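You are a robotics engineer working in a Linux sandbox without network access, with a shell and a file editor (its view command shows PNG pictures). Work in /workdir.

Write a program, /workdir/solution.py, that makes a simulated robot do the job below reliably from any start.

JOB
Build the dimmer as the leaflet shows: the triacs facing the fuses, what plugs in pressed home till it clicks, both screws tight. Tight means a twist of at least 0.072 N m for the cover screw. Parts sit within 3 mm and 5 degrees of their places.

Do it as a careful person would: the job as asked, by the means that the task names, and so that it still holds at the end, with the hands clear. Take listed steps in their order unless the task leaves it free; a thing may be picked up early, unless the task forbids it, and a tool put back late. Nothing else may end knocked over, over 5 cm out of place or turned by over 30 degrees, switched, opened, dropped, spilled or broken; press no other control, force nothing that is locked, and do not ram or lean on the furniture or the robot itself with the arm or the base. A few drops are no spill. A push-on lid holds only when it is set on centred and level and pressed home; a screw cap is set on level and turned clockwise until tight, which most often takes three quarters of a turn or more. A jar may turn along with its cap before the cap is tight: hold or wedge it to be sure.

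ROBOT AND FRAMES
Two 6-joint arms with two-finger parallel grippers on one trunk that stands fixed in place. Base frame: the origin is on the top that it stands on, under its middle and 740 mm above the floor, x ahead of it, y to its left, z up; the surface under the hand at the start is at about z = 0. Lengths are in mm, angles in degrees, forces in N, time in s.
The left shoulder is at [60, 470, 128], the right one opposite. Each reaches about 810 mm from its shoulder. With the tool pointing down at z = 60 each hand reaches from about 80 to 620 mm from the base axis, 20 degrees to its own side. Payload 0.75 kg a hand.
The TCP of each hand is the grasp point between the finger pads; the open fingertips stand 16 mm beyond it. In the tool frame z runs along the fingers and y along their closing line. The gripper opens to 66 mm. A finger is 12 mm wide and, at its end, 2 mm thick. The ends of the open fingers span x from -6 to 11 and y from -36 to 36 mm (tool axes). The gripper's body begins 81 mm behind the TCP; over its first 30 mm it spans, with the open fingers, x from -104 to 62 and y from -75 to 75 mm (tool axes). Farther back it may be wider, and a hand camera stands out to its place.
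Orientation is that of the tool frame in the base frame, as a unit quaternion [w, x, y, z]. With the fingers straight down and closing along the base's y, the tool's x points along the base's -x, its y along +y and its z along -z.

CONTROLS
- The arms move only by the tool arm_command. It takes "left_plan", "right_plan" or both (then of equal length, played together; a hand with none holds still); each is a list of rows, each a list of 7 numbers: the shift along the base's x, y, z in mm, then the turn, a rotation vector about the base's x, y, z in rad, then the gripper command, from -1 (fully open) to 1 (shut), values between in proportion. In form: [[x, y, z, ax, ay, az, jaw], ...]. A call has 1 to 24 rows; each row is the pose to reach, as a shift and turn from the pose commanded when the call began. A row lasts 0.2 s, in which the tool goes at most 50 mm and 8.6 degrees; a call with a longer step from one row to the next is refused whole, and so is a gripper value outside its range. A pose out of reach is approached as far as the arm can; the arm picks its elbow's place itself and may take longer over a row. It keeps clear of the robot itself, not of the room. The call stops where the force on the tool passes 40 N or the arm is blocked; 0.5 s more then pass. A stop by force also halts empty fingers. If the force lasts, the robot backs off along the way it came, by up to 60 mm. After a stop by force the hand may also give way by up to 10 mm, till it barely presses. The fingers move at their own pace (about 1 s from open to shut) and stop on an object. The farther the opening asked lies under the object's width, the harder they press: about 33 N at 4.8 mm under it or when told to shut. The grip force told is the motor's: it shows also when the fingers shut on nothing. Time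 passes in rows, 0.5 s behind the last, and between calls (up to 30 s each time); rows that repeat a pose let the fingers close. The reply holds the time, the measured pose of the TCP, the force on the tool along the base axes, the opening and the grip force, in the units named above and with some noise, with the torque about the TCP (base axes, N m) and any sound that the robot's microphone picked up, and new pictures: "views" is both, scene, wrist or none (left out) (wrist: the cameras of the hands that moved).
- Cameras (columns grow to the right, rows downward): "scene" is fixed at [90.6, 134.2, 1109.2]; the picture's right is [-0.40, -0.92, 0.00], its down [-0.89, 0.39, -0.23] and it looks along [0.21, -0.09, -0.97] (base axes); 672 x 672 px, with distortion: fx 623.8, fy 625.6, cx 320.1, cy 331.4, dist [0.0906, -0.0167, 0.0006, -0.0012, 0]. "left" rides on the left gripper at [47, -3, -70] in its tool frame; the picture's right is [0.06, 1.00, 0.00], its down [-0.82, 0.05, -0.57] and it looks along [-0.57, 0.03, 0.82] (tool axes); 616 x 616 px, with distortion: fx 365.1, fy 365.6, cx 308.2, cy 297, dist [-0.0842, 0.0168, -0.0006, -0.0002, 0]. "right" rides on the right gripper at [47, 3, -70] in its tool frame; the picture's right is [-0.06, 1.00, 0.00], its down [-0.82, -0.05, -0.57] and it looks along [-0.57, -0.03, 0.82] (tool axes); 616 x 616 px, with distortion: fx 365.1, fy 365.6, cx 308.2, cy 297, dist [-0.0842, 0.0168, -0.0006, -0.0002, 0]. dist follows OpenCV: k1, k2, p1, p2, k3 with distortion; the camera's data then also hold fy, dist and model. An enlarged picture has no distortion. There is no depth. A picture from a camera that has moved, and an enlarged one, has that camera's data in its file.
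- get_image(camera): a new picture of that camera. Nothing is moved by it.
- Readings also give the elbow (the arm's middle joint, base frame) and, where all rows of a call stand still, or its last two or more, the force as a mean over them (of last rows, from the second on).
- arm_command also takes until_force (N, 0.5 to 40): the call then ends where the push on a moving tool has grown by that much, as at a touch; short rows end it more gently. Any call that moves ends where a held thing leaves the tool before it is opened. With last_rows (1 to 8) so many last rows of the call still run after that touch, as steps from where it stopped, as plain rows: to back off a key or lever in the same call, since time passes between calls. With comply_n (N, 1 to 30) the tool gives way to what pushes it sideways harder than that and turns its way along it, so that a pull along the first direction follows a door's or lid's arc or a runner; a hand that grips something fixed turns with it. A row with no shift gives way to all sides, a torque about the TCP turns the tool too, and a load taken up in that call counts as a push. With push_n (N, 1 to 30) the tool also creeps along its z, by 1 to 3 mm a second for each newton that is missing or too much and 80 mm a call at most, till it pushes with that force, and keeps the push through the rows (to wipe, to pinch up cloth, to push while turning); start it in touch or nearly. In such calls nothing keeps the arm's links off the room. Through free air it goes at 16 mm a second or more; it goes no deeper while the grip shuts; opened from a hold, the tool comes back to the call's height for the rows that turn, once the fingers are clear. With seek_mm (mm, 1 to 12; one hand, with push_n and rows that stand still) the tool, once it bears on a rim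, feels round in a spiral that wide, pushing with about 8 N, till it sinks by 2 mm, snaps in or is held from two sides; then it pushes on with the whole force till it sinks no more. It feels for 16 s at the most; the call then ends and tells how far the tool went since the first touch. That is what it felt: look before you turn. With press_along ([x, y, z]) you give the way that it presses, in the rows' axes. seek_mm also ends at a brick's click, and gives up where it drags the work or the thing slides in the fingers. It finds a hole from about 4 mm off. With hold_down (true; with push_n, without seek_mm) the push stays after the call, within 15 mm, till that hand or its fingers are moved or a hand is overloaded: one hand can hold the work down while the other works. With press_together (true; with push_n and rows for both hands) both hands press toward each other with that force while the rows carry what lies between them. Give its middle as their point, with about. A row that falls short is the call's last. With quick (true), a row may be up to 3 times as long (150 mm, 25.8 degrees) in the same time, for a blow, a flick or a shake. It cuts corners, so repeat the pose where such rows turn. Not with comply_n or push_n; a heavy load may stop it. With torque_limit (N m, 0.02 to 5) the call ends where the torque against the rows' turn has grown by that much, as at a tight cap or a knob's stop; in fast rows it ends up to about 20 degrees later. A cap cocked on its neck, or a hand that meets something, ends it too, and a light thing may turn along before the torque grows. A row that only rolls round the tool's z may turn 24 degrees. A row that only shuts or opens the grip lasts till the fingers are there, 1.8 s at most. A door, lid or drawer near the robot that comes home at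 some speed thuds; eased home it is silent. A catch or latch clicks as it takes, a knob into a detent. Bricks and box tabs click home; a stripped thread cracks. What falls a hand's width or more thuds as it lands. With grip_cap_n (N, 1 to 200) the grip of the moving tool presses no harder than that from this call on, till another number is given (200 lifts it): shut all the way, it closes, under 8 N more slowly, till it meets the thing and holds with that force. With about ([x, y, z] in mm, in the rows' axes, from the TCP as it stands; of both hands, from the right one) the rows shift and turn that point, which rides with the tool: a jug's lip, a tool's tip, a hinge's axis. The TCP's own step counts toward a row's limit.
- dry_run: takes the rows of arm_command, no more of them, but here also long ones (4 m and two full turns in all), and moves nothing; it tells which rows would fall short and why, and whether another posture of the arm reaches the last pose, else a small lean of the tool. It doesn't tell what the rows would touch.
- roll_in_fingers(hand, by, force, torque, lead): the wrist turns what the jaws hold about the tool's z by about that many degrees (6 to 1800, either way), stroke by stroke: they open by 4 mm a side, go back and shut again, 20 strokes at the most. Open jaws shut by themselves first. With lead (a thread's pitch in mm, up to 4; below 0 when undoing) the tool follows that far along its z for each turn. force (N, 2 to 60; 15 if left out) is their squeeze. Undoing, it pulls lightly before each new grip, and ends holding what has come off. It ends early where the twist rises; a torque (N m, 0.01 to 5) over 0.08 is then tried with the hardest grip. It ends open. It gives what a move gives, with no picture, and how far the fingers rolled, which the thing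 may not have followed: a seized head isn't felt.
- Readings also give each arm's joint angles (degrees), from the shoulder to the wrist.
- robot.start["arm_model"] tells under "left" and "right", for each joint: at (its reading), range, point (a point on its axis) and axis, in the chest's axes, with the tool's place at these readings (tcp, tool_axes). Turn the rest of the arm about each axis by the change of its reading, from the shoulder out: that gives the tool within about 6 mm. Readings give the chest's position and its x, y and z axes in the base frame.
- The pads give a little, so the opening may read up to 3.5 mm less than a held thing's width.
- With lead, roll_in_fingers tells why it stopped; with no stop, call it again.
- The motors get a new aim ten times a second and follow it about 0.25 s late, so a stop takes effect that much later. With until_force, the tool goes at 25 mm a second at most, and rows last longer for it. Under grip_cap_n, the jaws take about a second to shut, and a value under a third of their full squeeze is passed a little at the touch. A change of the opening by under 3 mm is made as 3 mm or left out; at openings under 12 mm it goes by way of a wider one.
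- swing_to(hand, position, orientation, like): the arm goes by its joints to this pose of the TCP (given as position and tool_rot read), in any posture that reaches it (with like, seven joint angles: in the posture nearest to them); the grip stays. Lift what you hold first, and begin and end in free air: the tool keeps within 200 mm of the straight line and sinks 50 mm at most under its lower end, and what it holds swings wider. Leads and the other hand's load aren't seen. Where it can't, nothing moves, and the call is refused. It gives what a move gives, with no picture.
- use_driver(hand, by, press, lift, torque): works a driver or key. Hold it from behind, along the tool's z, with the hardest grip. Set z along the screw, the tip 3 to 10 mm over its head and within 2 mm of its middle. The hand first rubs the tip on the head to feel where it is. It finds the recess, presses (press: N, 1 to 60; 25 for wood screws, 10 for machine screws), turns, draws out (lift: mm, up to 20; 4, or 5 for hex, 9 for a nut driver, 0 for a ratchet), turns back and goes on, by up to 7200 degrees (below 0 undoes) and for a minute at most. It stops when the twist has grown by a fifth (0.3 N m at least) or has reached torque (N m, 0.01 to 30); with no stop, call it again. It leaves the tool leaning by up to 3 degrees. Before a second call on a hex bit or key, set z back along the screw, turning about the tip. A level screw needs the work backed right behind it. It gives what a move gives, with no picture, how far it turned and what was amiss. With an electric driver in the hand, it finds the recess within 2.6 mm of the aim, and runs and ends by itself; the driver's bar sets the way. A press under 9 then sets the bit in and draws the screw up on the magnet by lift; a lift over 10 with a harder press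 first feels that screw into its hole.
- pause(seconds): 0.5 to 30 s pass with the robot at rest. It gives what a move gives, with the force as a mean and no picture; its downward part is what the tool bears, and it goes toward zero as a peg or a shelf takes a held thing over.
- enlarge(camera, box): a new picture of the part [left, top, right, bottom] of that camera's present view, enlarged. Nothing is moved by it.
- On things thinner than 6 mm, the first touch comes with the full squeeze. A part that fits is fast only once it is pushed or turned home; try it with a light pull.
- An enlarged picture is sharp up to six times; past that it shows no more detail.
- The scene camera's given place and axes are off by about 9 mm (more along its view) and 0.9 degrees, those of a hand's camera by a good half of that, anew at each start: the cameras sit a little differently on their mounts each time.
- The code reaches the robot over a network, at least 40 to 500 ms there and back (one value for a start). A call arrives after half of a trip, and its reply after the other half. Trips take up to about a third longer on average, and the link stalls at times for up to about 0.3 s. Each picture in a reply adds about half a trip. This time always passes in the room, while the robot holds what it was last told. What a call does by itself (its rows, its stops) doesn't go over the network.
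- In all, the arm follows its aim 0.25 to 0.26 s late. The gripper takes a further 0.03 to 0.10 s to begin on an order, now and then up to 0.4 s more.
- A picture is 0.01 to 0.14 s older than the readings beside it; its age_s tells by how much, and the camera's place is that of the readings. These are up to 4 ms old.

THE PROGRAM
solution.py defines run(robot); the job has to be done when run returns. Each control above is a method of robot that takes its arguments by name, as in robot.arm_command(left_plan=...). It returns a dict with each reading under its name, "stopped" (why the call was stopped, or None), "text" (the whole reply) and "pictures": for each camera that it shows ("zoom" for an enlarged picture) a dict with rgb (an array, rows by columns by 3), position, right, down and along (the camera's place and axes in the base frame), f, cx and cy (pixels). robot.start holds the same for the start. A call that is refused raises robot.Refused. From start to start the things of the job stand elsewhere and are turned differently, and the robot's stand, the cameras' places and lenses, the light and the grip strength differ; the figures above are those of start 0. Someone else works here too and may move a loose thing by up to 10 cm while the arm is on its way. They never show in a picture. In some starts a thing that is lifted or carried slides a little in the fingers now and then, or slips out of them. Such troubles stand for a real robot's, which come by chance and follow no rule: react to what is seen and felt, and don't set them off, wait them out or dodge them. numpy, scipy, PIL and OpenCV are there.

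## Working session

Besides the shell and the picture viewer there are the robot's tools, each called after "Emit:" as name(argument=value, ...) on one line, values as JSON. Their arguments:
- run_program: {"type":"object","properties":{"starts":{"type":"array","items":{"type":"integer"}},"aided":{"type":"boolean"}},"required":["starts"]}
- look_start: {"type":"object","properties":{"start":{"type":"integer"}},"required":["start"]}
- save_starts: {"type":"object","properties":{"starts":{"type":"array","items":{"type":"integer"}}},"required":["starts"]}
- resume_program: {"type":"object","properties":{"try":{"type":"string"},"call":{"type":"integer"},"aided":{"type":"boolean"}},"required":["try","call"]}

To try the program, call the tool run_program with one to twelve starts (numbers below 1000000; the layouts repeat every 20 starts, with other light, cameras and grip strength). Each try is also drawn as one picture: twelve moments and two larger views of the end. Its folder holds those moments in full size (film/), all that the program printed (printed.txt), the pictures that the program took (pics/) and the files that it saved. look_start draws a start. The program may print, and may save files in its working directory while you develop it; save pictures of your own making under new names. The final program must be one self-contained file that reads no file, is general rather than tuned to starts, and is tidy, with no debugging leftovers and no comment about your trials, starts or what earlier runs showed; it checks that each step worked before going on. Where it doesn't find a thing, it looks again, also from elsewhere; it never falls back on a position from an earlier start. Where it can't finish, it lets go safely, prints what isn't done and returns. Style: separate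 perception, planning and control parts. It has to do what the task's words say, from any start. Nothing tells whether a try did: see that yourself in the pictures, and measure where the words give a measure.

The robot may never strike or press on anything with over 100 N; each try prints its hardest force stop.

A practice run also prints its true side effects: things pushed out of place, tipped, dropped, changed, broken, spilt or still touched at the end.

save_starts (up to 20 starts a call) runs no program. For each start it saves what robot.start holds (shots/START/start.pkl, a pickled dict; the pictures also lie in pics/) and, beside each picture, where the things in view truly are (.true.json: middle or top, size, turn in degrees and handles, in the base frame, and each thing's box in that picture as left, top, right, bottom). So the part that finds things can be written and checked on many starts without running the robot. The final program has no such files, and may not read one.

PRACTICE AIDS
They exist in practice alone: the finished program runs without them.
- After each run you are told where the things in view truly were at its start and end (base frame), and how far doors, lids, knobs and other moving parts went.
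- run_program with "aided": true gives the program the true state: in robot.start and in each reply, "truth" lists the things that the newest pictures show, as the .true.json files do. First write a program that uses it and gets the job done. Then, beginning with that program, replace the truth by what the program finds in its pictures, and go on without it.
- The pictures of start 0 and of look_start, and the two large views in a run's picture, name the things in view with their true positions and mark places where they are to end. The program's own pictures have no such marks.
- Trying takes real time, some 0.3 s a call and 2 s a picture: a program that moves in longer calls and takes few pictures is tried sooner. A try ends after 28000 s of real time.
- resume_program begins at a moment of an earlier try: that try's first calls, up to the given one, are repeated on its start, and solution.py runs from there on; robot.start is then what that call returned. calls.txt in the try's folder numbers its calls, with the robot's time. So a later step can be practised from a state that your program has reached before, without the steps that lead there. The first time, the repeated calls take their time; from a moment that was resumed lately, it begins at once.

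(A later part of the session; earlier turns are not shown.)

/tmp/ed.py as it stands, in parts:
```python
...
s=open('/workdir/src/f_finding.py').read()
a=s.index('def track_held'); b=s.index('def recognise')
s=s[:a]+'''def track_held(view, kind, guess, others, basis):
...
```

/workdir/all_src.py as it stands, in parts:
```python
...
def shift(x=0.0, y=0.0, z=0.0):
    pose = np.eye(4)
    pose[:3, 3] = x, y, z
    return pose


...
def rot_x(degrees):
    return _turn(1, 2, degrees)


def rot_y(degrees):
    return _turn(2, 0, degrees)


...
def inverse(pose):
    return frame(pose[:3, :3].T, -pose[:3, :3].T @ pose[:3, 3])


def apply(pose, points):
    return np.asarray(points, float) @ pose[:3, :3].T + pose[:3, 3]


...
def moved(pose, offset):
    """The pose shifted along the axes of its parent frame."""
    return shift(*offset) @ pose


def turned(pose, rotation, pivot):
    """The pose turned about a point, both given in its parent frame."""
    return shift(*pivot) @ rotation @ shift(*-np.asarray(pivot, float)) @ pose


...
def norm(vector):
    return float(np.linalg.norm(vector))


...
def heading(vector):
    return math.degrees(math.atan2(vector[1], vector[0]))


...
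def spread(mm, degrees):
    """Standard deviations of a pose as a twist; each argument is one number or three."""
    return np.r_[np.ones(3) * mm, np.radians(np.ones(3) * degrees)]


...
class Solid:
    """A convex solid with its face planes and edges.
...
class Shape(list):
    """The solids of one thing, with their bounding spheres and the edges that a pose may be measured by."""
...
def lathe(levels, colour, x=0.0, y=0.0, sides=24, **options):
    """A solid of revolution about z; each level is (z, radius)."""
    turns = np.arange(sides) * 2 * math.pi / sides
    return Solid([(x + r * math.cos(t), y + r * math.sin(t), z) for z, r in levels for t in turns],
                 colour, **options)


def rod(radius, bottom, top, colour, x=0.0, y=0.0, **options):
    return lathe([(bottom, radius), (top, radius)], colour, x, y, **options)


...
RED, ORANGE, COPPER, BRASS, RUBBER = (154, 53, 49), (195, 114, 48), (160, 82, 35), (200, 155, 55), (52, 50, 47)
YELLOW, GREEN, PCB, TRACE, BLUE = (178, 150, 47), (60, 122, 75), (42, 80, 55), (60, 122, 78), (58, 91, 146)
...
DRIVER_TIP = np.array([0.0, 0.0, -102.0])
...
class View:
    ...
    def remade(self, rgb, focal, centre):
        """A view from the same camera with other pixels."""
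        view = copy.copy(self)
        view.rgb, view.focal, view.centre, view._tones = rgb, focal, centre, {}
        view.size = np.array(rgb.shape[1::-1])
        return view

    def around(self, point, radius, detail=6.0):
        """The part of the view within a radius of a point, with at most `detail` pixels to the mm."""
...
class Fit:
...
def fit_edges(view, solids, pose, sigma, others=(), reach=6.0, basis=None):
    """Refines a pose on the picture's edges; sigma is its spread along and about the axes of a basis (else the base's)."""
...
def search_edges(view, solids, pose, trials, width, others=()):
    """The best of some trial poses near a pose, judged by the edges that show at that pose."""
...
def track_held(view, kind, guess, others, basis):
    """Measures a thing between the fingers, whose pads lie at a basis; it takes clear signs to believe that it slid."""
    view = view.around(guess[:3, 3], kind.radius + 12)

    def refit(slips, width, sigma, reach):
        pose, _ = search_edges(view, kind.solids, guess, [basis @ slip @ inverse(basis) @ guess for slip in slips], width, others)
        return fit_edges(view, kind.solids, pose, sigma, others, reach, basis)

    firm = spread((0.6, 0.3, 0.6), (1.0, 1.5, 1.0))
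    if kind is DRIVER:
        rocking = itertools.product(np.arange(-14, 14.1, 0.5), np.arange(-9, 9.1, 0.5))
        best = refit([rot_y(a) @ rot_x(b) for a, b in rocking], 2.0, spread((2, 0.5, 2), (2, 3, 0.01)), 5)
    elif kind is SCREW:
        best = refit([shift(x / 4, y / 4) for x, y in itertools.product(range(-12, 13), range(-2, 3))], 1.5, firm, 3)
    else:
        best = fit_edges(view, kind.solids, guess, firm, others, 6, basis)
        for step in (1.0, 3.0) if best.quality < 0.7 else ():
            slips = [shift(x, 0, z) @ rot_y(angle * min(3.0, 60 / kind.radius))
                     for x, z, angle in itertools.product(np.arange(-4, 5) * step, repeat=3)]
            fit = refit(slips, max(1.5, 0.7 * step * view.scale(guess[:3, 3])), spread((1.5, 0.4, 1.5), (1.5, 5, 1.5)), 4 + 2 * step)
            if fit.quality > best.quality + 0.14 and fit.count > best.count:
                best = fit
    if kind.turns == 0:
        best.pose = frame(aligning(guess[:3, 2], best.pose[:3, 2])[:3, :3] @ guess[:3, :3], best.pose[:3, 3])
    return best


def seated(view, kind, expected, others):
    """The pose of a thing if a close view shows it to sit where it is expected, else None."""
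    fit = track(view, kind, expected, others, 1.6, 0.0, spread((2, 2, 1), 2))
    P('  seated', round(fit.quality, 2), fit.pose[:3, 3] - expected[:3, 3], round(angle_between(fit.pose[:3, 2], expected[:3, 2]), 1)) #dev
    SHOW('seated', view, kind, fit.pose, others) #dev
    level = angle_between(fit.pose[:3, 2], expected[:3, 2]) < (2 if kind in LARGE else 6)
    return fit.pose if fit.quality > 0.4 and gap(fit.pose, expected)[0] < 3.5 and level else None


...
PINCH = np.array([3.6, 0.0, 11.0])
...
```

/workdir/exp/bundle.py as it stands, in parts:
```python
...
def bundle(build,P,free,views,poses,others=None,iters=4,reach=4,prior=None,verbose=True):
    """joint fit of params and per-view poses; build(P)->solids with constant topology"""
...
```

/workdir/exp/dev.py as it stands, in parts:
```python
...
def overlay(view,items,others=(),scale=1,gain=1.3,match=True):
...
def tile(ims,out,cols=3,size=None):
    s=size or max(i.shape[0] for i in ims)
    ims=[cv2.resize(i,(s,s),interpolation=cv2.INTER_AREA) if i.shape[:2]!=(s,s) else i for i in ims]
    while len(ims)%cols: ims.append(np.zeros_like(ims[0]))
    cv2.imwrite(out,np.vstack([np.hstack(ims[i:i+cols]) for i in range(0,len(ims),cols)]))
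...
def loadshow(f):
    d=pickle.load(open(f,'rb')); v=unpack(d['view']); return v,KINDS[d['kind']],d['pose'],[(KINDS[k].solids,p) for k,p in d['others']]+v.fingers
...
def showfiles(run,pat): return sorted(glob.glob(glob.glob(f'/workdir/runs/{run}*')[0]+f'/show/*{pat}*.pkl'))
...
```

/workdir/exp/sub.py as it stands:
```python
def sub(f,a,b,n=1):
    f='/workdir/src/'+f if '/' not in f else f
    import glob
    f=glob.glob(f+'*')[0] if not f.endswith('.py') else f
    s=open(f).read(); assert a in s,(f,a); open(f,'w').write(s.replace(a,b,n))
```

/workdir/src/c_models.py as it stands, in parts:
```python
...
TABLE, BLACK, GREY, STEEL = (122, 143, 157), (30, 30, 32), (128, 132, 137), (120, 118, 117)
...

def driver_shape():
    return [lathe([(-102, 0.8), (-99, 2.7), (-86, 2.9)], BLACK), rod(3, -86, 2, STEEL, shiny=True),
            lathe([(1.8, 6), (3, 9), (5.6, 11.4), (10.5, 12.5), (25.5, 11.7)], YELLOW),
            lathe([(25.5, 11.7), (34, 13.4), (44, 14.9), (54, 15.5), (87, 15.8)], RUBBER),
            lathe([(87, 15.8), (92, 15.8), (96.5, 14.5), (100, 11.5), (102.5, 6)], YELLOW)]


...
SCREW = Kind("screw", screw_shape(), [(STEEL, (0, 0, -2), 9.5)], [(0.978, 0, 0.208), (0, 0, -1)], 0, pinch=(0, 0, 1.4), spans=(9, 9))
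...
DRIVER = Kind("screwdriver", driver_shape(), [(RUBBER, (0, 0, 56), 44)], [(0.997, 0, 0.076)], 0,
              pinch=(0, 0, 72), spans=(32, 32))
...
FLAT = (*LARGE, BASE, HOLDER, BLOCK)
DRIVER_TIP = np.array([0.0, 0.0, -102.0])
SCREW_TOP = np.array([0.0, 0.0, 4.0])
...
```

View /tmp/a.png

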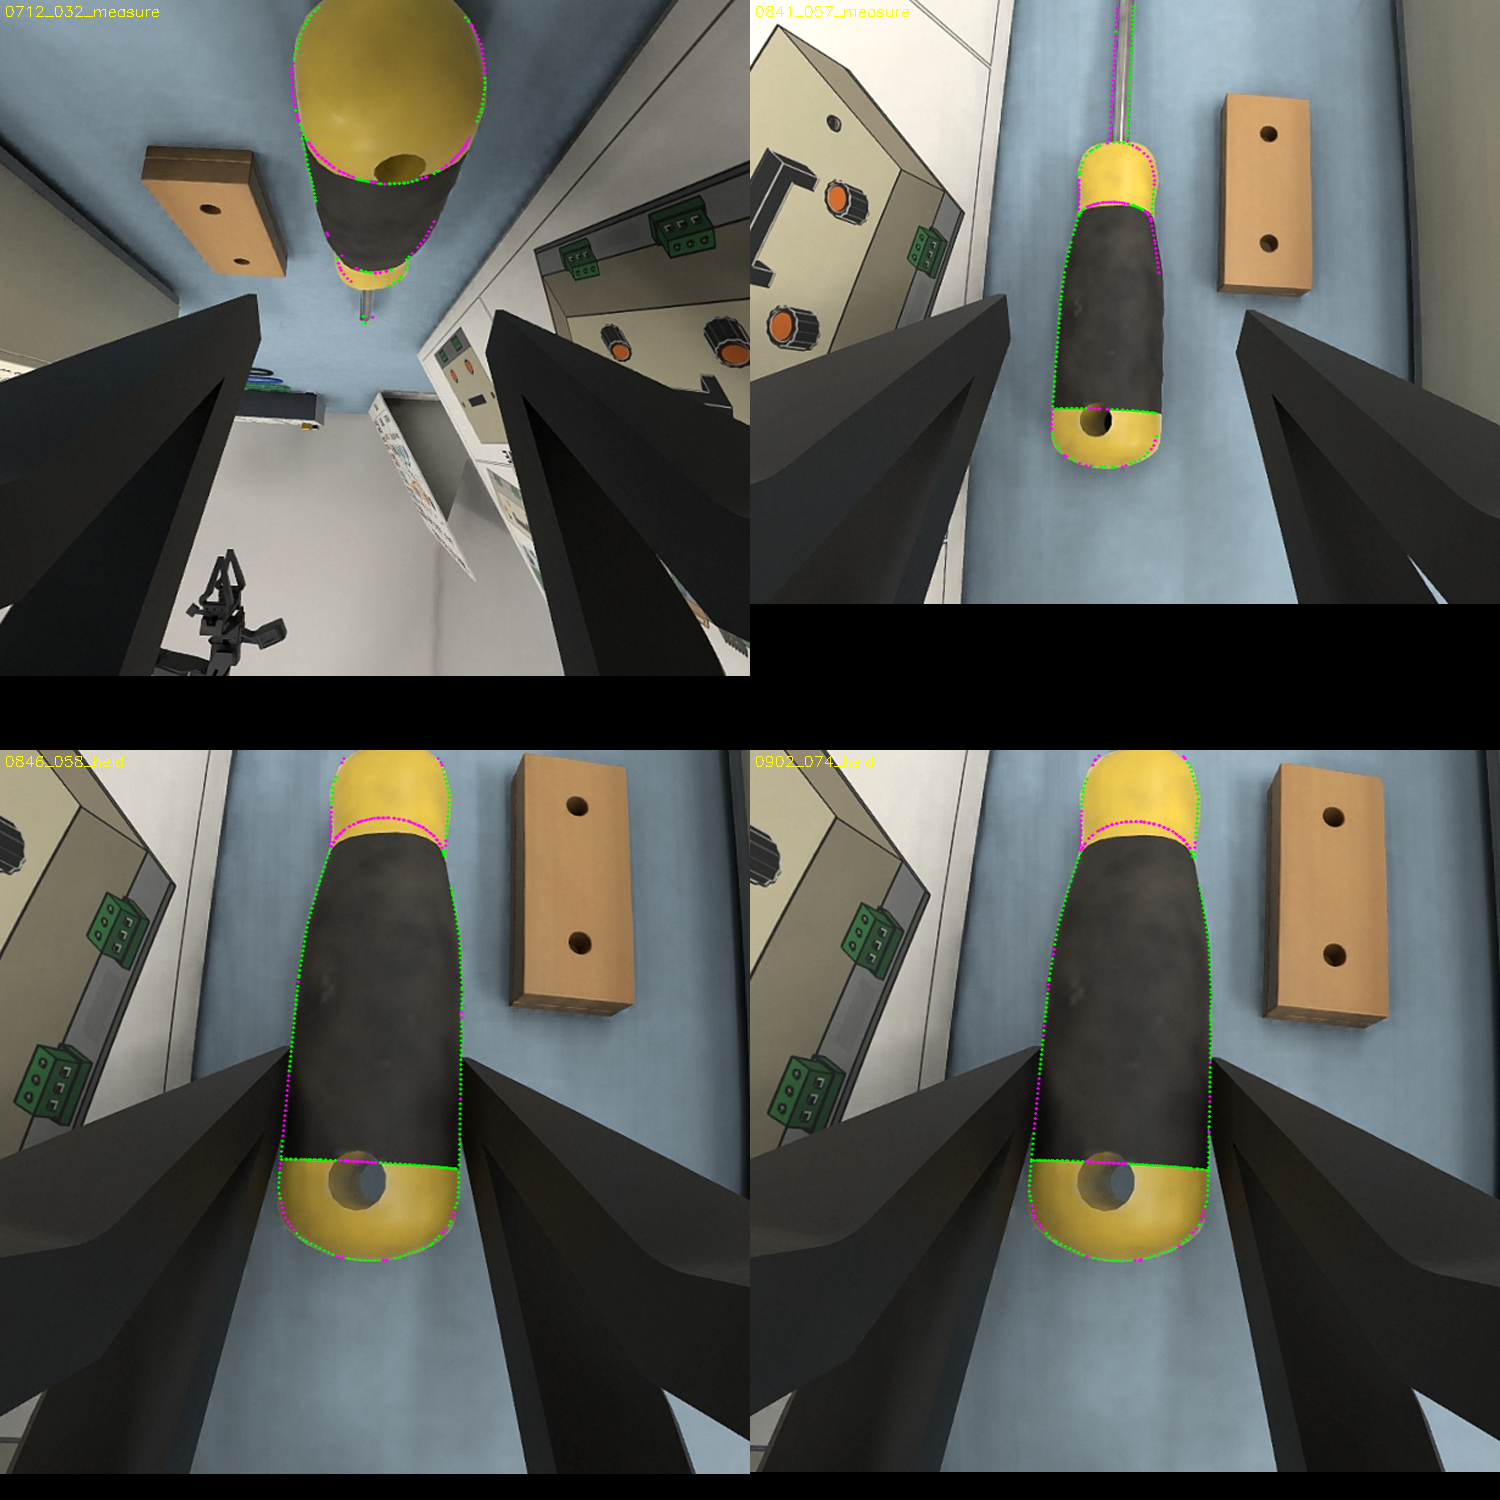

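```bash
cd /workdir && cat exp/bundle.py; ls exp; ls runs/046_start0/show | grep -E "07[12]|08[4-9]|09" | tr '\n' ' '
```

```text
import sys; sys.path.insert(0,'/workdir/exp')
from dev import *
def bundle(build,P,free,views,poses,others=None,iters=4,reach=4,prior=None,verbose=True):
    """joint fit of params and per-view poses; build(P)->solids with constant topology"""
    P=dict(P); poses=list(poses)
    for it in range(iters):
        S=build(P); A=np.zeros((len(free),)*2); b=np.zeros(len(free)); qs=[]
        Sd=[build({**P,k:P[k]+0.02}) for k in free]
        allv=np.vstack([s.points for s in S]); dv=[np.vstack([s.points for s in S2])-allv for S2 in Sd]
        E=np.vstack([s.edges for s in S if s.fit]); 
        own=np.concatenate([[i]*len(s.edges) for i,s in enumerate(S) if s.fit]); off0=np.r_[0,np.cumsum([len(s.points) for s in S])]
        i0=np.array([off0[o]+np.linalg.norm(S[o].points-e[:3],axis=1).argmin() for e,o in zip(E,own)])
        i1=np.array([off0[o]+np.linalg.norm(S[o].points-e[3:6],axis=1).argmin() for e,o in zip(E,own)])
        for k,v in enumerate(views):
            ot=others[k] if others else ()
            sig=prior if prior is not None else spread(20,10)
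            f=fit_edges(v,S,poses[k],sig,ot,reach=reach); poses[k]=f.pose; qs.append(f.quality)
            o=Outline(v,S,f.pose,ot,limit=1500)
            if len(o.points)<20: continue
            px,n,off,found=o.match(v,f.pose,reach)
            d=E[:,3:6]-E[:,:3]; L2=(d*d).sum(1)
            t=np.clip(((o.points[:,None]-E[None,:,:3])*d).sum(-1)/L2,0,1)
            dist=np.linalg.norm(E[None,:,:3]+t[...,None]*d-o.points[:,None],axis=-1); e=dist.argmin(1); t=t[np.arange(len(e)),e][:,None]
            J=np.stack([((v.project(apply(f.pose,o.points+D[i0[e]]*(1-t)+D[i1[e]]*t))-px)*n).sum(1)/0.02 for D in dv],1)
            hs=[0.01]*3+[1e-4]*3
            K=np.stack([((v.project(apply(f.pose@from_twist(r),o.points))-px)*n).sum(1) for r in np.diag(hs)],1)/hs
            w=found/(1+(off/(reach*(0.6 if it<iters/2 else 0.25)))**2)**2
            KK=K.T@(K*w[:,None])+np.diag(1/sig**2); JK=J.T@(K*w[:,None])
            A+=J.T@(J*w[:,None])-JK@np.linalg.solve(KK,JK.T); b+=J.T@(w*off)-JK@np.linalg.solve(KK,K.T@(w*off))
        dp=np.linalg.solve(A+np.eye(len(free))*2,b)
        for k,x in zip(free,dp): P[k]+=x
    if verbose: print('q',np.array(qs)); print({k:(round(float(P[k]),2),round(float(s),2)) for k,s in zip(free,np.sqrt(np.diag(np.linalg.inv(A+np.eye(len(free))*1e-3)))*3)})
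    return P,poses
def socket(x,y,a,b,z,h,t,c,col):
    out=[]
    for s in (-1,1):
        prof=[(0,0),(t,0),(t,h),(t-0.3,h),(0,h-c)]
        out.append(Solid([(x+e*(a/2+t),y+s*(b/2+u),z+w) for u,w in prof for e in(-1,1)],col))
        out.append(Solid([(x+s*(a/2+u),y+e*(b/2+t),z+w) for u,w in prof for e in(-1,1)],col))
    return out
def finger(F,opening):
    out=[]
    for s in (-1,1):
        pts=[]
        for d in (0,52):
            for x in (F['x0']-F['xa']*d/55,F['x1']+F['xb']*d/55):
                for y in (F['y0']+F['ya']*d/55,F['y1']+F['yb']*d/55): pts.append((x,s*(opening/2+y),F['z']-d))
        out.append(Solid(pts,(38,38,38)))
        out.append(Solid([(x,s*(opening/2+y),z) for z in (-34,-81) for x in (-24,27) for y in (3,26)],(38,38,38),fit=False))
    return out
F0=dict(x0=-2.6,x1=9.4,xa=19,xb=14,y0=0,y1=2,ya=4.4,yb=22,z=16)
def toolpose(r,side): return frame(qm(r[side+'_tool_rot']),r[side+'_position'])
F1=dict(x0=-2.6,x1=7.4,xa=18.55,xb=12.27,y0=0,y1=1.5,ya=5.4,yb=24,z=16)
GREY=(128,126,128);BRASS=(200,155,55);GREEN=(60,135,75)
B0=dict(w=196,yb=72,yf=-100,t=3,sx=60,sy=55,sr=4,sh=11,px=80,pr=5,ph=58,fr=7,fh=11,tx=47,ty=-86,ta=30.6,tb=14.6,th=6,tt=2,tc=2)
def base(P):
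    S=[box(P['w'],P['yb']-P['yf'],0,P['t'],GREY,0,(P['yb']+P['yf'])/2)]
    for s in (-1,1):
        S+=[box(170,3,2,10,GREY,0,s*67.5,fit=False),box(3,120,2,10,GREY,s*93.5,0,fit=False)]
        S+=[lathe([(2,P['pr']),(P['ph']-1.5,P['pr']),(P['ph'],P['pr']-1.2)],BRASS,s*P['px']),rod(P['fr'],2,P['fh'],BRASS,s*P['px'])]
        S+=socket(s*P['tx'],P['ty'],P['ta'],P['tb'],P['t'],P['th'],P['tt'],P['tc'],GREEN)
    for i in (-1,0,1):
        for j in (-1,0,1): S.append(rod(P['sr'],2,P['sh'],BRASS,i*P['sx'],j*P['sy']))
    return S
def calib_fingers(v,opening=66):
    S=finger(F1,opening)
    tr=[shift(*t) for t in itertools.product(np.arange(-13.5,13.6,1.5),repeat=3)]
    p,sc=search_edges(v,S,np.eye(4),tr,5)
    return fit_edges(v,S,p,spread(4,0.35),reach=8)
PCB=(48,96,58);TRACE=(66,135,80);IVORY=(185,175,150);BLACK=(28,28,28);BLUE=(45,85,155);STEEL=(175,172,172)
D0=dict(w=178,d=126,t=1.6,tx=47,ty=46,ta=26.8,tb=18.8,th=6.5,tt=1.7,ra=28.8,rb=20.8,rh=6.5,c1=-28,c2=-50,ca=26.8,cb=11.8,ch=5,
 fw=30,fd=26,fh=28,fy=3,px=47,py=12,pr=4.7,ph=19,pc=3,pt=3.1,qy=-50,qh=13,qw=14,qr=3,qt=62,qb=19,hx=80,hr=6,tw=2.6,
 a1=26,a2=69,a3=76,b1=45.5,b2=-50.4,kx=14.5,ky=-20,kh=15,kw=8,kl=6,ex=20.6,eh=13)
def board(P):
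    t=P['t']; S=[box(P['w'],P['d'],0,t,PCB),box(P['fw'],P['fd'],1,P['fh'],BLUE,0,P['fy'])]
    S+=socket(0,P['ty'],P['ra'],P['rb'],t,P['rh'],P['tt'],2,BLACK)
    for y in (P['c1'],P['c2']): S+=socket(0,y,P['ca'],P['cb'],t,P['ch'],P['tt'],2,BLACK)
    for s in (-1,1):
        S+=socket(s*P['tx'],P['ty'],P['ta'],P['tb'],t,P['th'],P['tt'],2,IVORY)
        S+=[lathe([(1,P['pr']),(P['ph']-P['pc'],P['pr']),(P['ph'],P['pt'])],IVORY,s*P['px'],P['py'])]
        S+=[box(P['qw'],P['qw'],1,P['qh'],(45,85,65),s*P['px'],P['qy']),rod(P['qr'],1,P['qt'],(150,150,150),s*P['px'],P['qy']),rod(4,1,P['qb'],(150,150,150),s*P['px'],P['qy'])]
        S+=[rod(P['hr'],t-.02,t+.02,TABLE,s*P['hx'],0,solid=False)]
        for a,b in [((P['a1'],-12),(P['a1'],4)),((P['a2'],20),(P['a2'],33)),((P['a3'],-58),(P['a3'],-30)),((18,P['b1']),(30,P['b1'])),((18,P['b2']),(36,P['b2']))]:
            S.append(stripe((s*a[0],a[1]),(s*b[0],b[1]),P['tw'],t,TRACE))
        for e in (-1,1):
            S+=[box(P['kl'],2*P['kw'],1,P['kh'],STEEL,s*P['px']+e*P['kx'],P['ky'],fit=False),box(1.5,8,1,P['eh'],STEEL,s*P['px']+e*P['ex'],P['ky'],fit=False)]
    return S
BEIGE=(185,178,155)
C0=dict(w=196,d=144,h=58,hx=80,hr=3,kx=47,ky=-50,kr=4.5,bl=84,bw=10,bb=71,bt=81,lx=37,lw=10,by=0,v0=22,v1=67,vy=25,vs=6,vw=2)
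def cover(P):
    h=P['h']; S=[box(P['w'],P['d'],0,h,BEIGE),box(P['bl'],P['bw'],P['bb'],P['bt'],BLACK,0,P['by'])]
    for s in (-1,1):
        S+=[box(P['lw'],P['lw'],h-1,P['bb']+1,BLACK,s*P['lx'],P['by'])]
        S+=[rod(P['hr'],h-.02,h+.02,BLACK,s*P['hx'],0,solid=False),rod(P['kr'],h-.02,h+.02,BLACK,s*P['kx'],P['ky'],solid=False)]
        S+=[stripe((s*P['v0'],P['vy']+k*P['vs']),(s*P['v1'],P['vy']+k*P['vs']),P['vw'],h,BLACK) for k in range(5)]
    return S
def coarse(v,S,p,ot=(),re=30,angs=(-4,-2,0,2,4),dzs=(-20,-10,0,10,20)):
    sc0=v.scale(p[:3,3])
    for re,stp in ((re,re/10),(re/5,re/20)):
        tr=[t@shift(0,0,dz)@rot_z(a) for t in slides(p,np.eye(3),re,stp) for a in angs for dz in dzs]
        p,sc=search_edges(v,S,p,tr,max(2,stp*sc0),ot); dzs=(-5,0,5)
    f=fit_edges(v,S,p,spread(20,4),ot,reach=max(8,4*sc0)); return fit_edges(v,S,f.pose,spread(20,4),ot,reach=6)
import lib0
X0L=from_twist([47.42,-2.8,-69.68,-0.49,-0.46,1.46])
def start0view(pic):
    "left view of start 0 with the calibration applied"
    v=View(pic); T=v.pose@inverse(X0L); q=lib0.ik('left',T[:3,3],T[:3,:3])+[-0.2,-0.23,-0.22,1.76,2.17,1.9]
    p,R=lib0.fk('left',q); T=frame(R,p); v.pose=T@from_twist([-0.33,-0.15,11.37,0.004,0.006,0])@X0L
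    return v,[(finger(F1,66),v.pose@inverse(X0L)@from_twist([1.35,-0.11,-10.13,*np.radians([-0.13,0.56,0.53])]))]
bundle.py
dev.py
e1.py
e10.py
e11.py
e12.py
e13.py
e14.py
e2.py
e20.py
e21.py
e22.py
e23.py
e24.py
e25.py
e26.py
e27.py
e28.py
e29.py
e3.py
e30.py
e4.py
e5.py
e6.py
e7.py
e8.py
e9.py
go.py
harness.py
lib0.py
plan.py
show.py
sub.py
survey.py
t_base.py
t_cal.py
t_cal2.py
t_cal3.py
t_cal4.py
t_cal5.py
t_cov.py
t_cov2.py
t_detect.py
t_drv.py
t_drv2.py
t_drv3.py
t_fb.py
t_fit.py
t_model.py
t_plan.py
t_rel.py
t_sag.py
t_scr.py
t_stock.py
t_twin.py
x_tip.py
0509_001_measure.pkl 0555_009_held.pkl 0710_031_measure.pkl 0712_032_measure.pkl 0717_033_held.pkl 0722_034_held.pkl 0725_035_held.pkl 0725_036_carrier.pkl 0841_057_measure.pkl 0846_058_held.pkl 0852_059_held.pkl 0855_060_held.pkl 0855_061_carrier.pkl 0855_062_carrier.pkl 0866_063_carrier.pkl 0866_064_carrier.pkl 0869_065_measure.pkl 0874_066_held.pkl 0880_067_held.pkl 0884_068_held.pkl 0884_069_carrier.pkl 0884_070_carrier.pkl 0894_071_carrier.pkl 0894_072_carrier.pkl 0896_073_measure.pkl 0902_074_held.pkl 0908_075_held.pkl 0911_076_held.pkl 0911_077_carrier.pkl 0911_078_carrier.pkl 0922_079_carrier.pkl 0922_080_carrier.pkl 0925_081_measure.pkl 0930_082_held.pkl 0936_083_held.pkl 0940_084_held.pkl 0940_085_carrier.pkl 0940_086_carrier.pkl 0950_087_carrier.pkl 0950_088_carrier.pkl 0952_089_measure.pkl 0954_090_measure.pkl 0959_091_held.pkl 0965_092_held.pkl 0968_093_held.pkl 0968_094_carrier.pkl 0968_095_carrier.pkl 0979_096_carrier.pkl 0979_097_carrier.pkl 0982_098_measure.pkl 0988_099_held.pkl 0994_100_held.pkl 0998_101_held.pkl 0998_102_carrier.pkl 0998_103_carrier.pkl 1023_109_held.pkl 
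```

```bash
cd /workdir && cat > exp/t_drv4.py <<'E'
from dev import *
import dev
src=open('/workdir/exp/bundle.py').read().split('def socket')[0]
exec(src)
def sq(levels,colour,n,ax=1.0):
    t=np.arange(16)*np.pi/8; c,s=np.cos(t),np.sin(t); k=(np.abs(c)**n+np.abs(s)**n)**(-1/n)
    return Solid([(ax*r*k[i]*c[i],r*k[i]*s[i],z) for z,r in levels for i in range(16)],colour)
P0=dict(n=2.7,ax=1.0,r0=6,r1=9,r2=11.2,r3=12.3,r4=11.5,z4=25.5,r5=13.2,r6=14.7,r7=15.4,r8=15.7,z8=87,r9=15.6,r10=14.3,r11=11.3,z12=102.5,r12=6,z0=1.8,zs=-88)
def build(P):
    f=lambda lv,c: sq(lv,c,P['n'],P['ax'])
    return Shape([rod(3,P['zs'],2,(75,80,85)),
      f([(P['z0'],P['r0']),(3,P['r1']),(5.6,P['r2']),(10.5,P['r3']),(P['z4'],P['r4'])],YELLOW),
      f([(P['z4'],P['r4']),(34,P['r5']),(44,P['r6']),(54,P['r7']),(P['z8'],P['r8'])],RUBBER),
      f([(P['z8'],P['r8']),(92,P['r9']),(96.5,P['r10']),(100,P['r11']),(P['z12'],P['r12'])],YELLOW)])
fs=[f for f in showfiles('046','') if ('held' in f or 'measure' in f) and int(os.path.basename(f)[:4]) in (712,717,722,841,846,852,855,869,874,880,896,902,908,930,936,959,965)]+showfiles('047','aw')
V,Ps,O=[],[],[]
S=build(P0)
for f in fs:
    v,k,pose,oth=loadshow(f)
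    if 'measure' not in f:
        basis=v.fingers[0][1]@shift(*PINCH)
        tr=[basis@rot_y(a)@rot_x(b)@inverse(basis)@pose for a in np.arange(-14,14.1,.5) for b in np.arange(-6,6.1,.5)]
        ref=pose
        if abs((inverse(basis)@pose)[2,2])>0.9: ref=basis@shift(0,0,174)@rot_y(180)@shift(*-DRIVER_TIP); tr=[basis@rot_y(a)@rot_x(b)@inverse(basis)@ref for a in np.arange(-5,5.1,.25) for b in np.arange(-7,7.1,.25)]
        pose,_=search_edges(v,Shape(S[:3]),ref,tr,2.0,oth+[(Shape(S[3:]),ref)])
    V.append(v);Ps.append(pose);O.append(oth)
P,Ps=bundle(build,P0,[k for k in P0 if k not in('z8',)],V,Ps,O,iters=8,reach=5,prior=spread(3,3))
S=build(P)
tile([overlay(v,[(S,p)],o,375/616) for v,p,o in zip(V,Ps,O)][:16],'/tmp/a.png',4,375)
for f,v,p in zip(fs,V,Ps): print(os.path.basename(f), apply(inverse(v.fingers[0][1])@p,[[0,0,72],[0,0,-102]]).ravel(), heading((inverse(v.fingers[0][1])@p)[:,1]))
E
./py exp/t_drv4.py
```

```text
q [0.76 0.61 0.86 0.84 0.84 0.81 0.79 0.82 0.68 0.67 0.84 0.82 0.84 0.54 0.36 0.79 0.84 0.82]
{'n': (2.68, 0.04), 'ax': (0.95, 0.01), 'r0': (5.63, 77.27), 'r1': (6.32, 94.87), 'r2': (9.9, 0.46), 'r3': (12.21, 0.17), 'r4': (11.77, 0.12), 'z4': (28.09, 0.37), 'r5': (12.84, 94.87), 'r6': (14.61, 0.15), 'r7': (15.24, 0.12), 'r8': (15.51, 0.15), 'r9': (15.33, 0.16), 'r10': (14.35, 0.19), 'r11': (11.34, 0.28), 'z12': (102.35, 0.27), 'r12': (4.52, 0.97), 'z0': (2.38, 55.08), 'zs': (-85.73, 4.76)}
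0712_032_measure.pkl [ 31.5   -0.63  39.54 -83.65  -0.59 169.99] 80.53367938735262
0717_033_held.pkl [   3.87    0.56   11.9  -111.91    7.3   141.62] 80.00375538780551
0722_034_held.pkl [  5.6   -0.04  12.17   4.89  10.17 185.87] 88.00658709693572
0841_057_measure.pkl [-27.84  -2.55  49.18  99.82  -4.83 167.39] -96.35471564067905
0846_058_held.pkl [  5.27  -0.22  10.11 131.16   0.45 130.23] -95.02081438661777
0852_059_held.pkl [  4.84  -0.22   8.1   13.63  -4.04 181.83] 93.17500848790648
0855_060_held.pkl [  4.84  -0.19   8.26  13.8   -3.69 181.99] 93.47755917023379
0869_065_measure.pkl [ 35.83   3.21  38.39 -77.62  -1.31 170.24] 84.13786017624405
0874_066_held.pkl [   4.62    0.46   11.62 -107.14    6.95  144.82] 80.94505816883557
0880_067_held.pkl [  4.43   0.45  11.16 -11.76  15.04 183.79] 89.0926485686827
0896_073_measure.pkl [-19.37  -3.82  41.72 107.02  -7.53 161.26] -91.98523274181709
0902_074_held.pkl [  4.83  -0.23  10.37 130.71   0.5  130.5 ] -95.09304061830377
0908_075_held.pkl [  4.2   -0.24   8.48  12.85  -2.05 182.25] 93.26850790887566
0930_082_held.pkl [   3.29    0.01   12.4  -128.68    1.68  125.79] 83.19539168137167
0936_083_held.pkl [  5.07   0.91  16.03  10.81  20.26 188.86] 92.21022655963579
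0959_091_held.pkl [  5.07  -0.27   9.58 120.6   -2.01 139.68] -95.18161010347124
0965_092_held.pkl [  5.1   -0.22   7.59  13.13  -2.32 181.4 ] 92.98029884965771
0724_005_aw.pkl [  5.36  -0.12  10.44   2.9    6.35 184.31] 89.50515945862192
```

View /tmp/a.png

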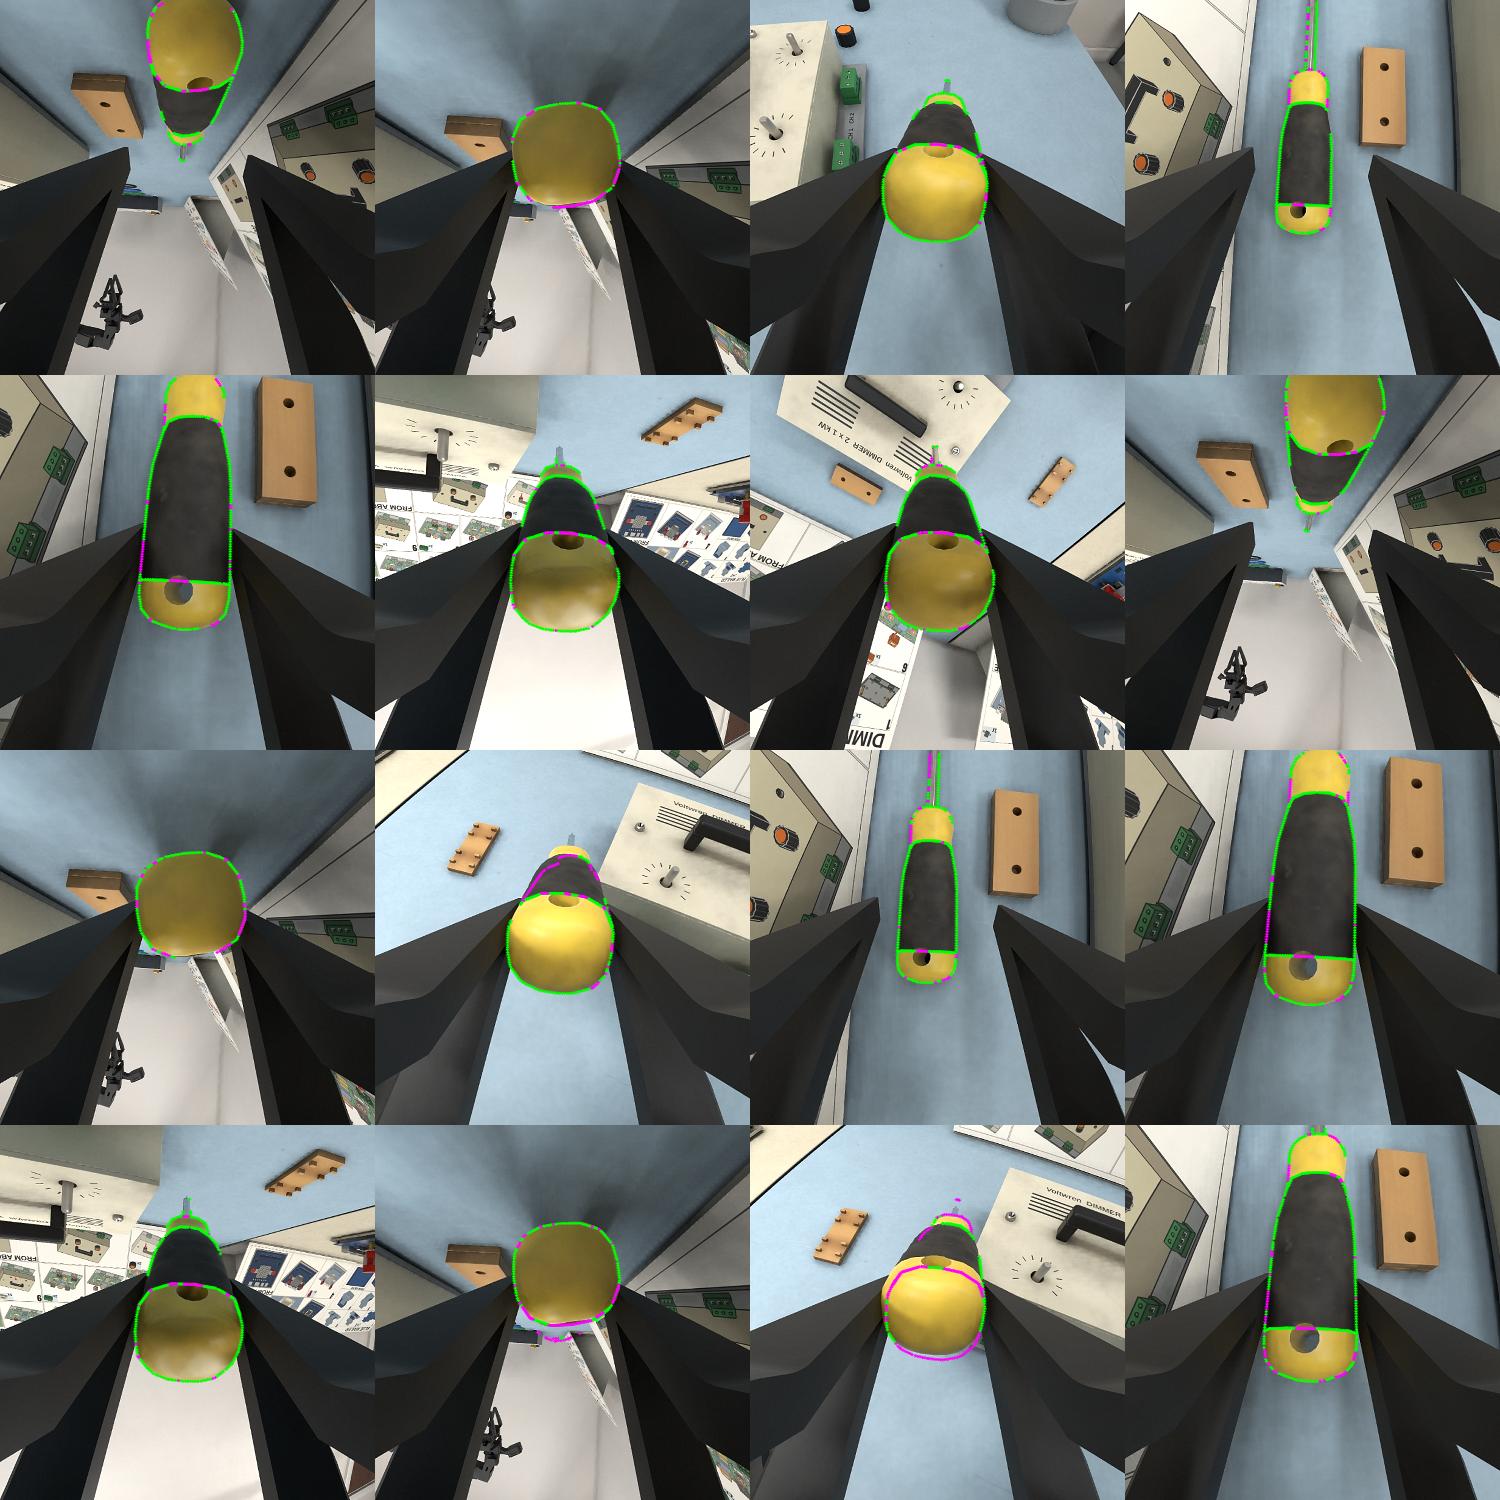

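```bash
cd /workdir && cat > /tmp/e.py <<'E'
from sub import sub
sub('b_', '''def rod(radius''', '''def squarish(levels, colour):
    """A solid whose section is a rounded square, a little flattened along x; each level is (z, half width)."""
    turns = np.arange(16) * math.pi / 8
    section = np.c_[np.cos(turns), np.sin(turns)]
    section *= (0.95, 1.0) / np.linalg.norm(section, 2.7, axis=1, keepdims=True)
    return Solid([(*(r * point), z) for z, r in levels for point in section], colour)


def rod(radius''')
s=open('/workdir/src/c_models.py').read()
a=s.index('def driver_shape'); b=s.index('FACES =')
s=s[:a]+'''def handle_shape():
    return [squarish([(2.4, 5.6), (5.6, 9.9), (10.5, 12.2), (28.1, 11.8)], YELLOW),
            squarish([(28.1, 11.8), (44, 14.6), (54, 15.25), (87, 15.5)], RUBBER),
            squarish([(87, 15.5), (92, 15.3), (96.5, 14.35), (100, 11.3), (102.4, 4.5)], YELLOW)]


def driver_shape():
    return [lathe([(-102, 0.8), (-99, 2.7), (-86, 2.9)], BLACK), rod(3, -86, 3, STEEL, shiny=True), *handle_shape()]


'''+s[b:]
s=s.replace('''DRIVER_TIP =''','''DRIVER_FROM_BEHIND = Shape([rod(3, -86, 3, (75, 80, 85)), *handle_shape()])
DRIVER_TIP =''')
open('/workdir/src/c_models.py','w').write(s)
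sub('f_','''    if kind is DRIVER:
        rocking = itertools.product(np.arange(-14, 14.1, 0.5), np.arange(-9, 9.1, 0.5))
        best = refit([rot_y(a) @ rot_x(b) for a, b in rocking], 2.0, spread((2, 0.5, 2), (2, 3, 0.01)), 5)
    elif kind is SCREW:''','''    if kind is SCREW:''')
sub('f_','''def seated(''','''def track_tip(view, guess):
    """Measures how the screwdriver leans in the fingers, from a close view along its collar and shaft."""
    pose = guess
    for reach in (9.0, 3.0, 1.0):
        rocking = itertools.product(np.linspace(-reach, reach, 31), repeat=2)
        trials = [pose @ turned(np.eye(4), rot_y(a) @ rot_x(b), DRIVER.pinch) for a, b in rocking]
        pose, _ = search_edges(view, DRIVER_FROM_BEHIND, pose, trials, max(2.5, 0.8 * reach))
    return fit_edges(view, DRIVER_FROM_BEHIND, pose, spread((1.5, 0.7, 0.5), 3), (), 8.0, pose @ shift(*DRIVER.pinch))


def seated(''')
E
./py /tmp/e.py; cat > exp/t_drv5.py <<'E'
from dev import *
import time
fs=[f for f in showfiles('046','held') if int(os.path.basename(f)[:4]) in (722,725,737,852,855,880,884,908,911,936,940,965,968,994,998)]+showfiles('047','w')
zs=showfiles('047','z'); ims=[]
for f in fs:
    v,k,pose,oth=loadshow(f); tool=v.fingers[0][1]; basis=tool@shift(*PINCH)
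    ref=basis@shift(0,0,174)@rot_y(180)@shift(*-DRIVER_TIP); t0=time.time()
    f1=track_held(v,DRIVER,ref,oth,basis)
    if '047' in f: z=loadshow(zs.pop(0))[0]
    else:
        z=v.around(apply(ref,(0,0,-65)),22,99); z=z.remade(cv2.resize(z.rgb,None,fx=5,fy=5,interpolation=cv2.INTER_CUBIC),z.focal*5,(z.centre+.5)*5-.5)
    g=moved(ref,apply(f1.pose,DRIVER.pinch)-apply(ref,DRIVER.pinch))
    f2=track_tip(z,g)
    print(os.path.basename(f),round(f1.quality,2),apply(inverse(tool)@f1.pose,[[0,0,72],[0,0,-102]]).ravel(),round(f2.quality,2),f2.count,apply(inverse(tool)@f2.pose,[[0,0,72],[0,0,-102]]).ravel(),round(time.time()-t0,1))
    ims.append(overlay(z,[(DRIVER_FROM_BEHIND,f2.pose)],(),300/z.size[0]))
tile(ims,'/tmp/a.png',5,300)
E
./py exp/t_drv5.py
```

```text
0722_034_held.pkl 0.8 [  5.62  -0.06  12.12   4.68   9.93 185.83] 0.33 140 [  5.63  -0.14  12.13   4.93  10.24 185.82] 0.3
0725_035_held.pkl 0.82 [  5.6   -0.06  12.08   4.7    9.59 185.81] 0.33 128 [  5.57  -0.11  12.09   5.11  10.21 185.79] 0.2
0737_037_held.pkl 0.82 [  5.27  -0.2   11.54 -15.21   2.7  184.31] 0.3 88 [  5.03  -0.31  11.51 -14.91   4.07 184.31] 0.2
0852_059_held.pkl 0.84 [  4.73  -0.15   8.24  13.53  -3.82 181.98] 0.4 202 [  4.75  -0.14   8.24  13.46  -4.2  181.98] 0.3
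0855_060_held.pkl 0.73 [  4.71  -0.14   8.5   13.4   -3.77 182.25] 0.39 196 [  4.65  -0.17   8.49  13.72  -3.95 182.21] 0.3
0880_067_held.pkl 0.76 [  5.7   -0.09  11.22   1.59   9.34 184.91] 0.33 139 [  6.01   0.03  11.18   1.07   9.22 184.87] 0.3
0884_068_held.pkl 0.81 [  5.65  -0.04  11.17   1.38   9.41 184.86] 0.38 147 [  5.91   0.01  11.15   0.75   9.35 184.82] 0.3
0908_075_held.pkl 0.83 [  4.1   -0.19   8.6   12.82  -1.81 182.38] 0.39 191 [  4.15  -0.42   8.62  12.81  -2.11 182.4 ] 0.2
0911_076_held.pkl 0.75 [  4.04  -0.17   8.97  13.1   -1.79 182.73] 0.35 157 [  3.73  -0.45   8.95  14.19  -2.03 182.63] 0.3
0936_083_held.pkl 0.75 [  8.02   0.08  14.21   3.27  17.95 187.22] 0.33 144 [  8.29   0.33  14.18   2.57  18.84 187.1 ] 0.7
0940_084_held.pkl 0.76 [  7.95   0.09  14.2    2.92  17.88 187.22] 0.28 113 [  7.83   0.11  14.19   3.7   18.9  187.12] 0.7
0965_092_held.pkl 0.83 [  4.92  -0.13   7.82  13.16  -1.9  181.62] 0.41 205 [  4.93  -0.45   7.81  13.27  -2.36 181.6 ] 0.3
0968_093_held.pkl 0.73 [  4.92  -0.12   8.03  13.16  -1.97 181.82] 0.39 197 [  4.9   -0.45   8.01  13.43  -2.08 181.8 ] 0.3
0994_100_held.pkl 0.71 [  4.9   -0.05  13.06   2.56  16.12 186.29] 0.32 155 [  4.84   0.15  13.02   2.86  18.03 186.08] 0.4
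0998_101_held.pkl 0.65 [  4.75  -0.5   13.19   2.49  10.43 186.83] 0.35 156 [  4.7   -0.03  13.16   2.84  19.29 186.07] 0.8
0724_005_aw.pkl 0.81 [  5.25  -0.12  10.57   3.09   6.14 184.44] 0.36 158 [  5.13  -0.27  10.54   3.56   6.21 184.41] 0.3
0728_007_bw.pkl 0.84 [  5.27  -0.13  10.51   3.75   5.77 184.41] 0.48 186 [  5.11  -0.4   10.5    4.48   6.77 184.35] 0.2
0732_009_bw.pkl 0.84 [  5.27  -0.17  10.59   5.16   5.27 184.5 ] 0.36 142 [  5.26  -0.35  10.57   5.32   5.47 184.47] 0.2
0736_011_bw.pkl 0.85 [  5.29  -0.17  10.42   6.26   3.42 184.38] 0.39 153 [  5.32  -0.4   10.4    6.46   3.46 184.36] 0.2
```

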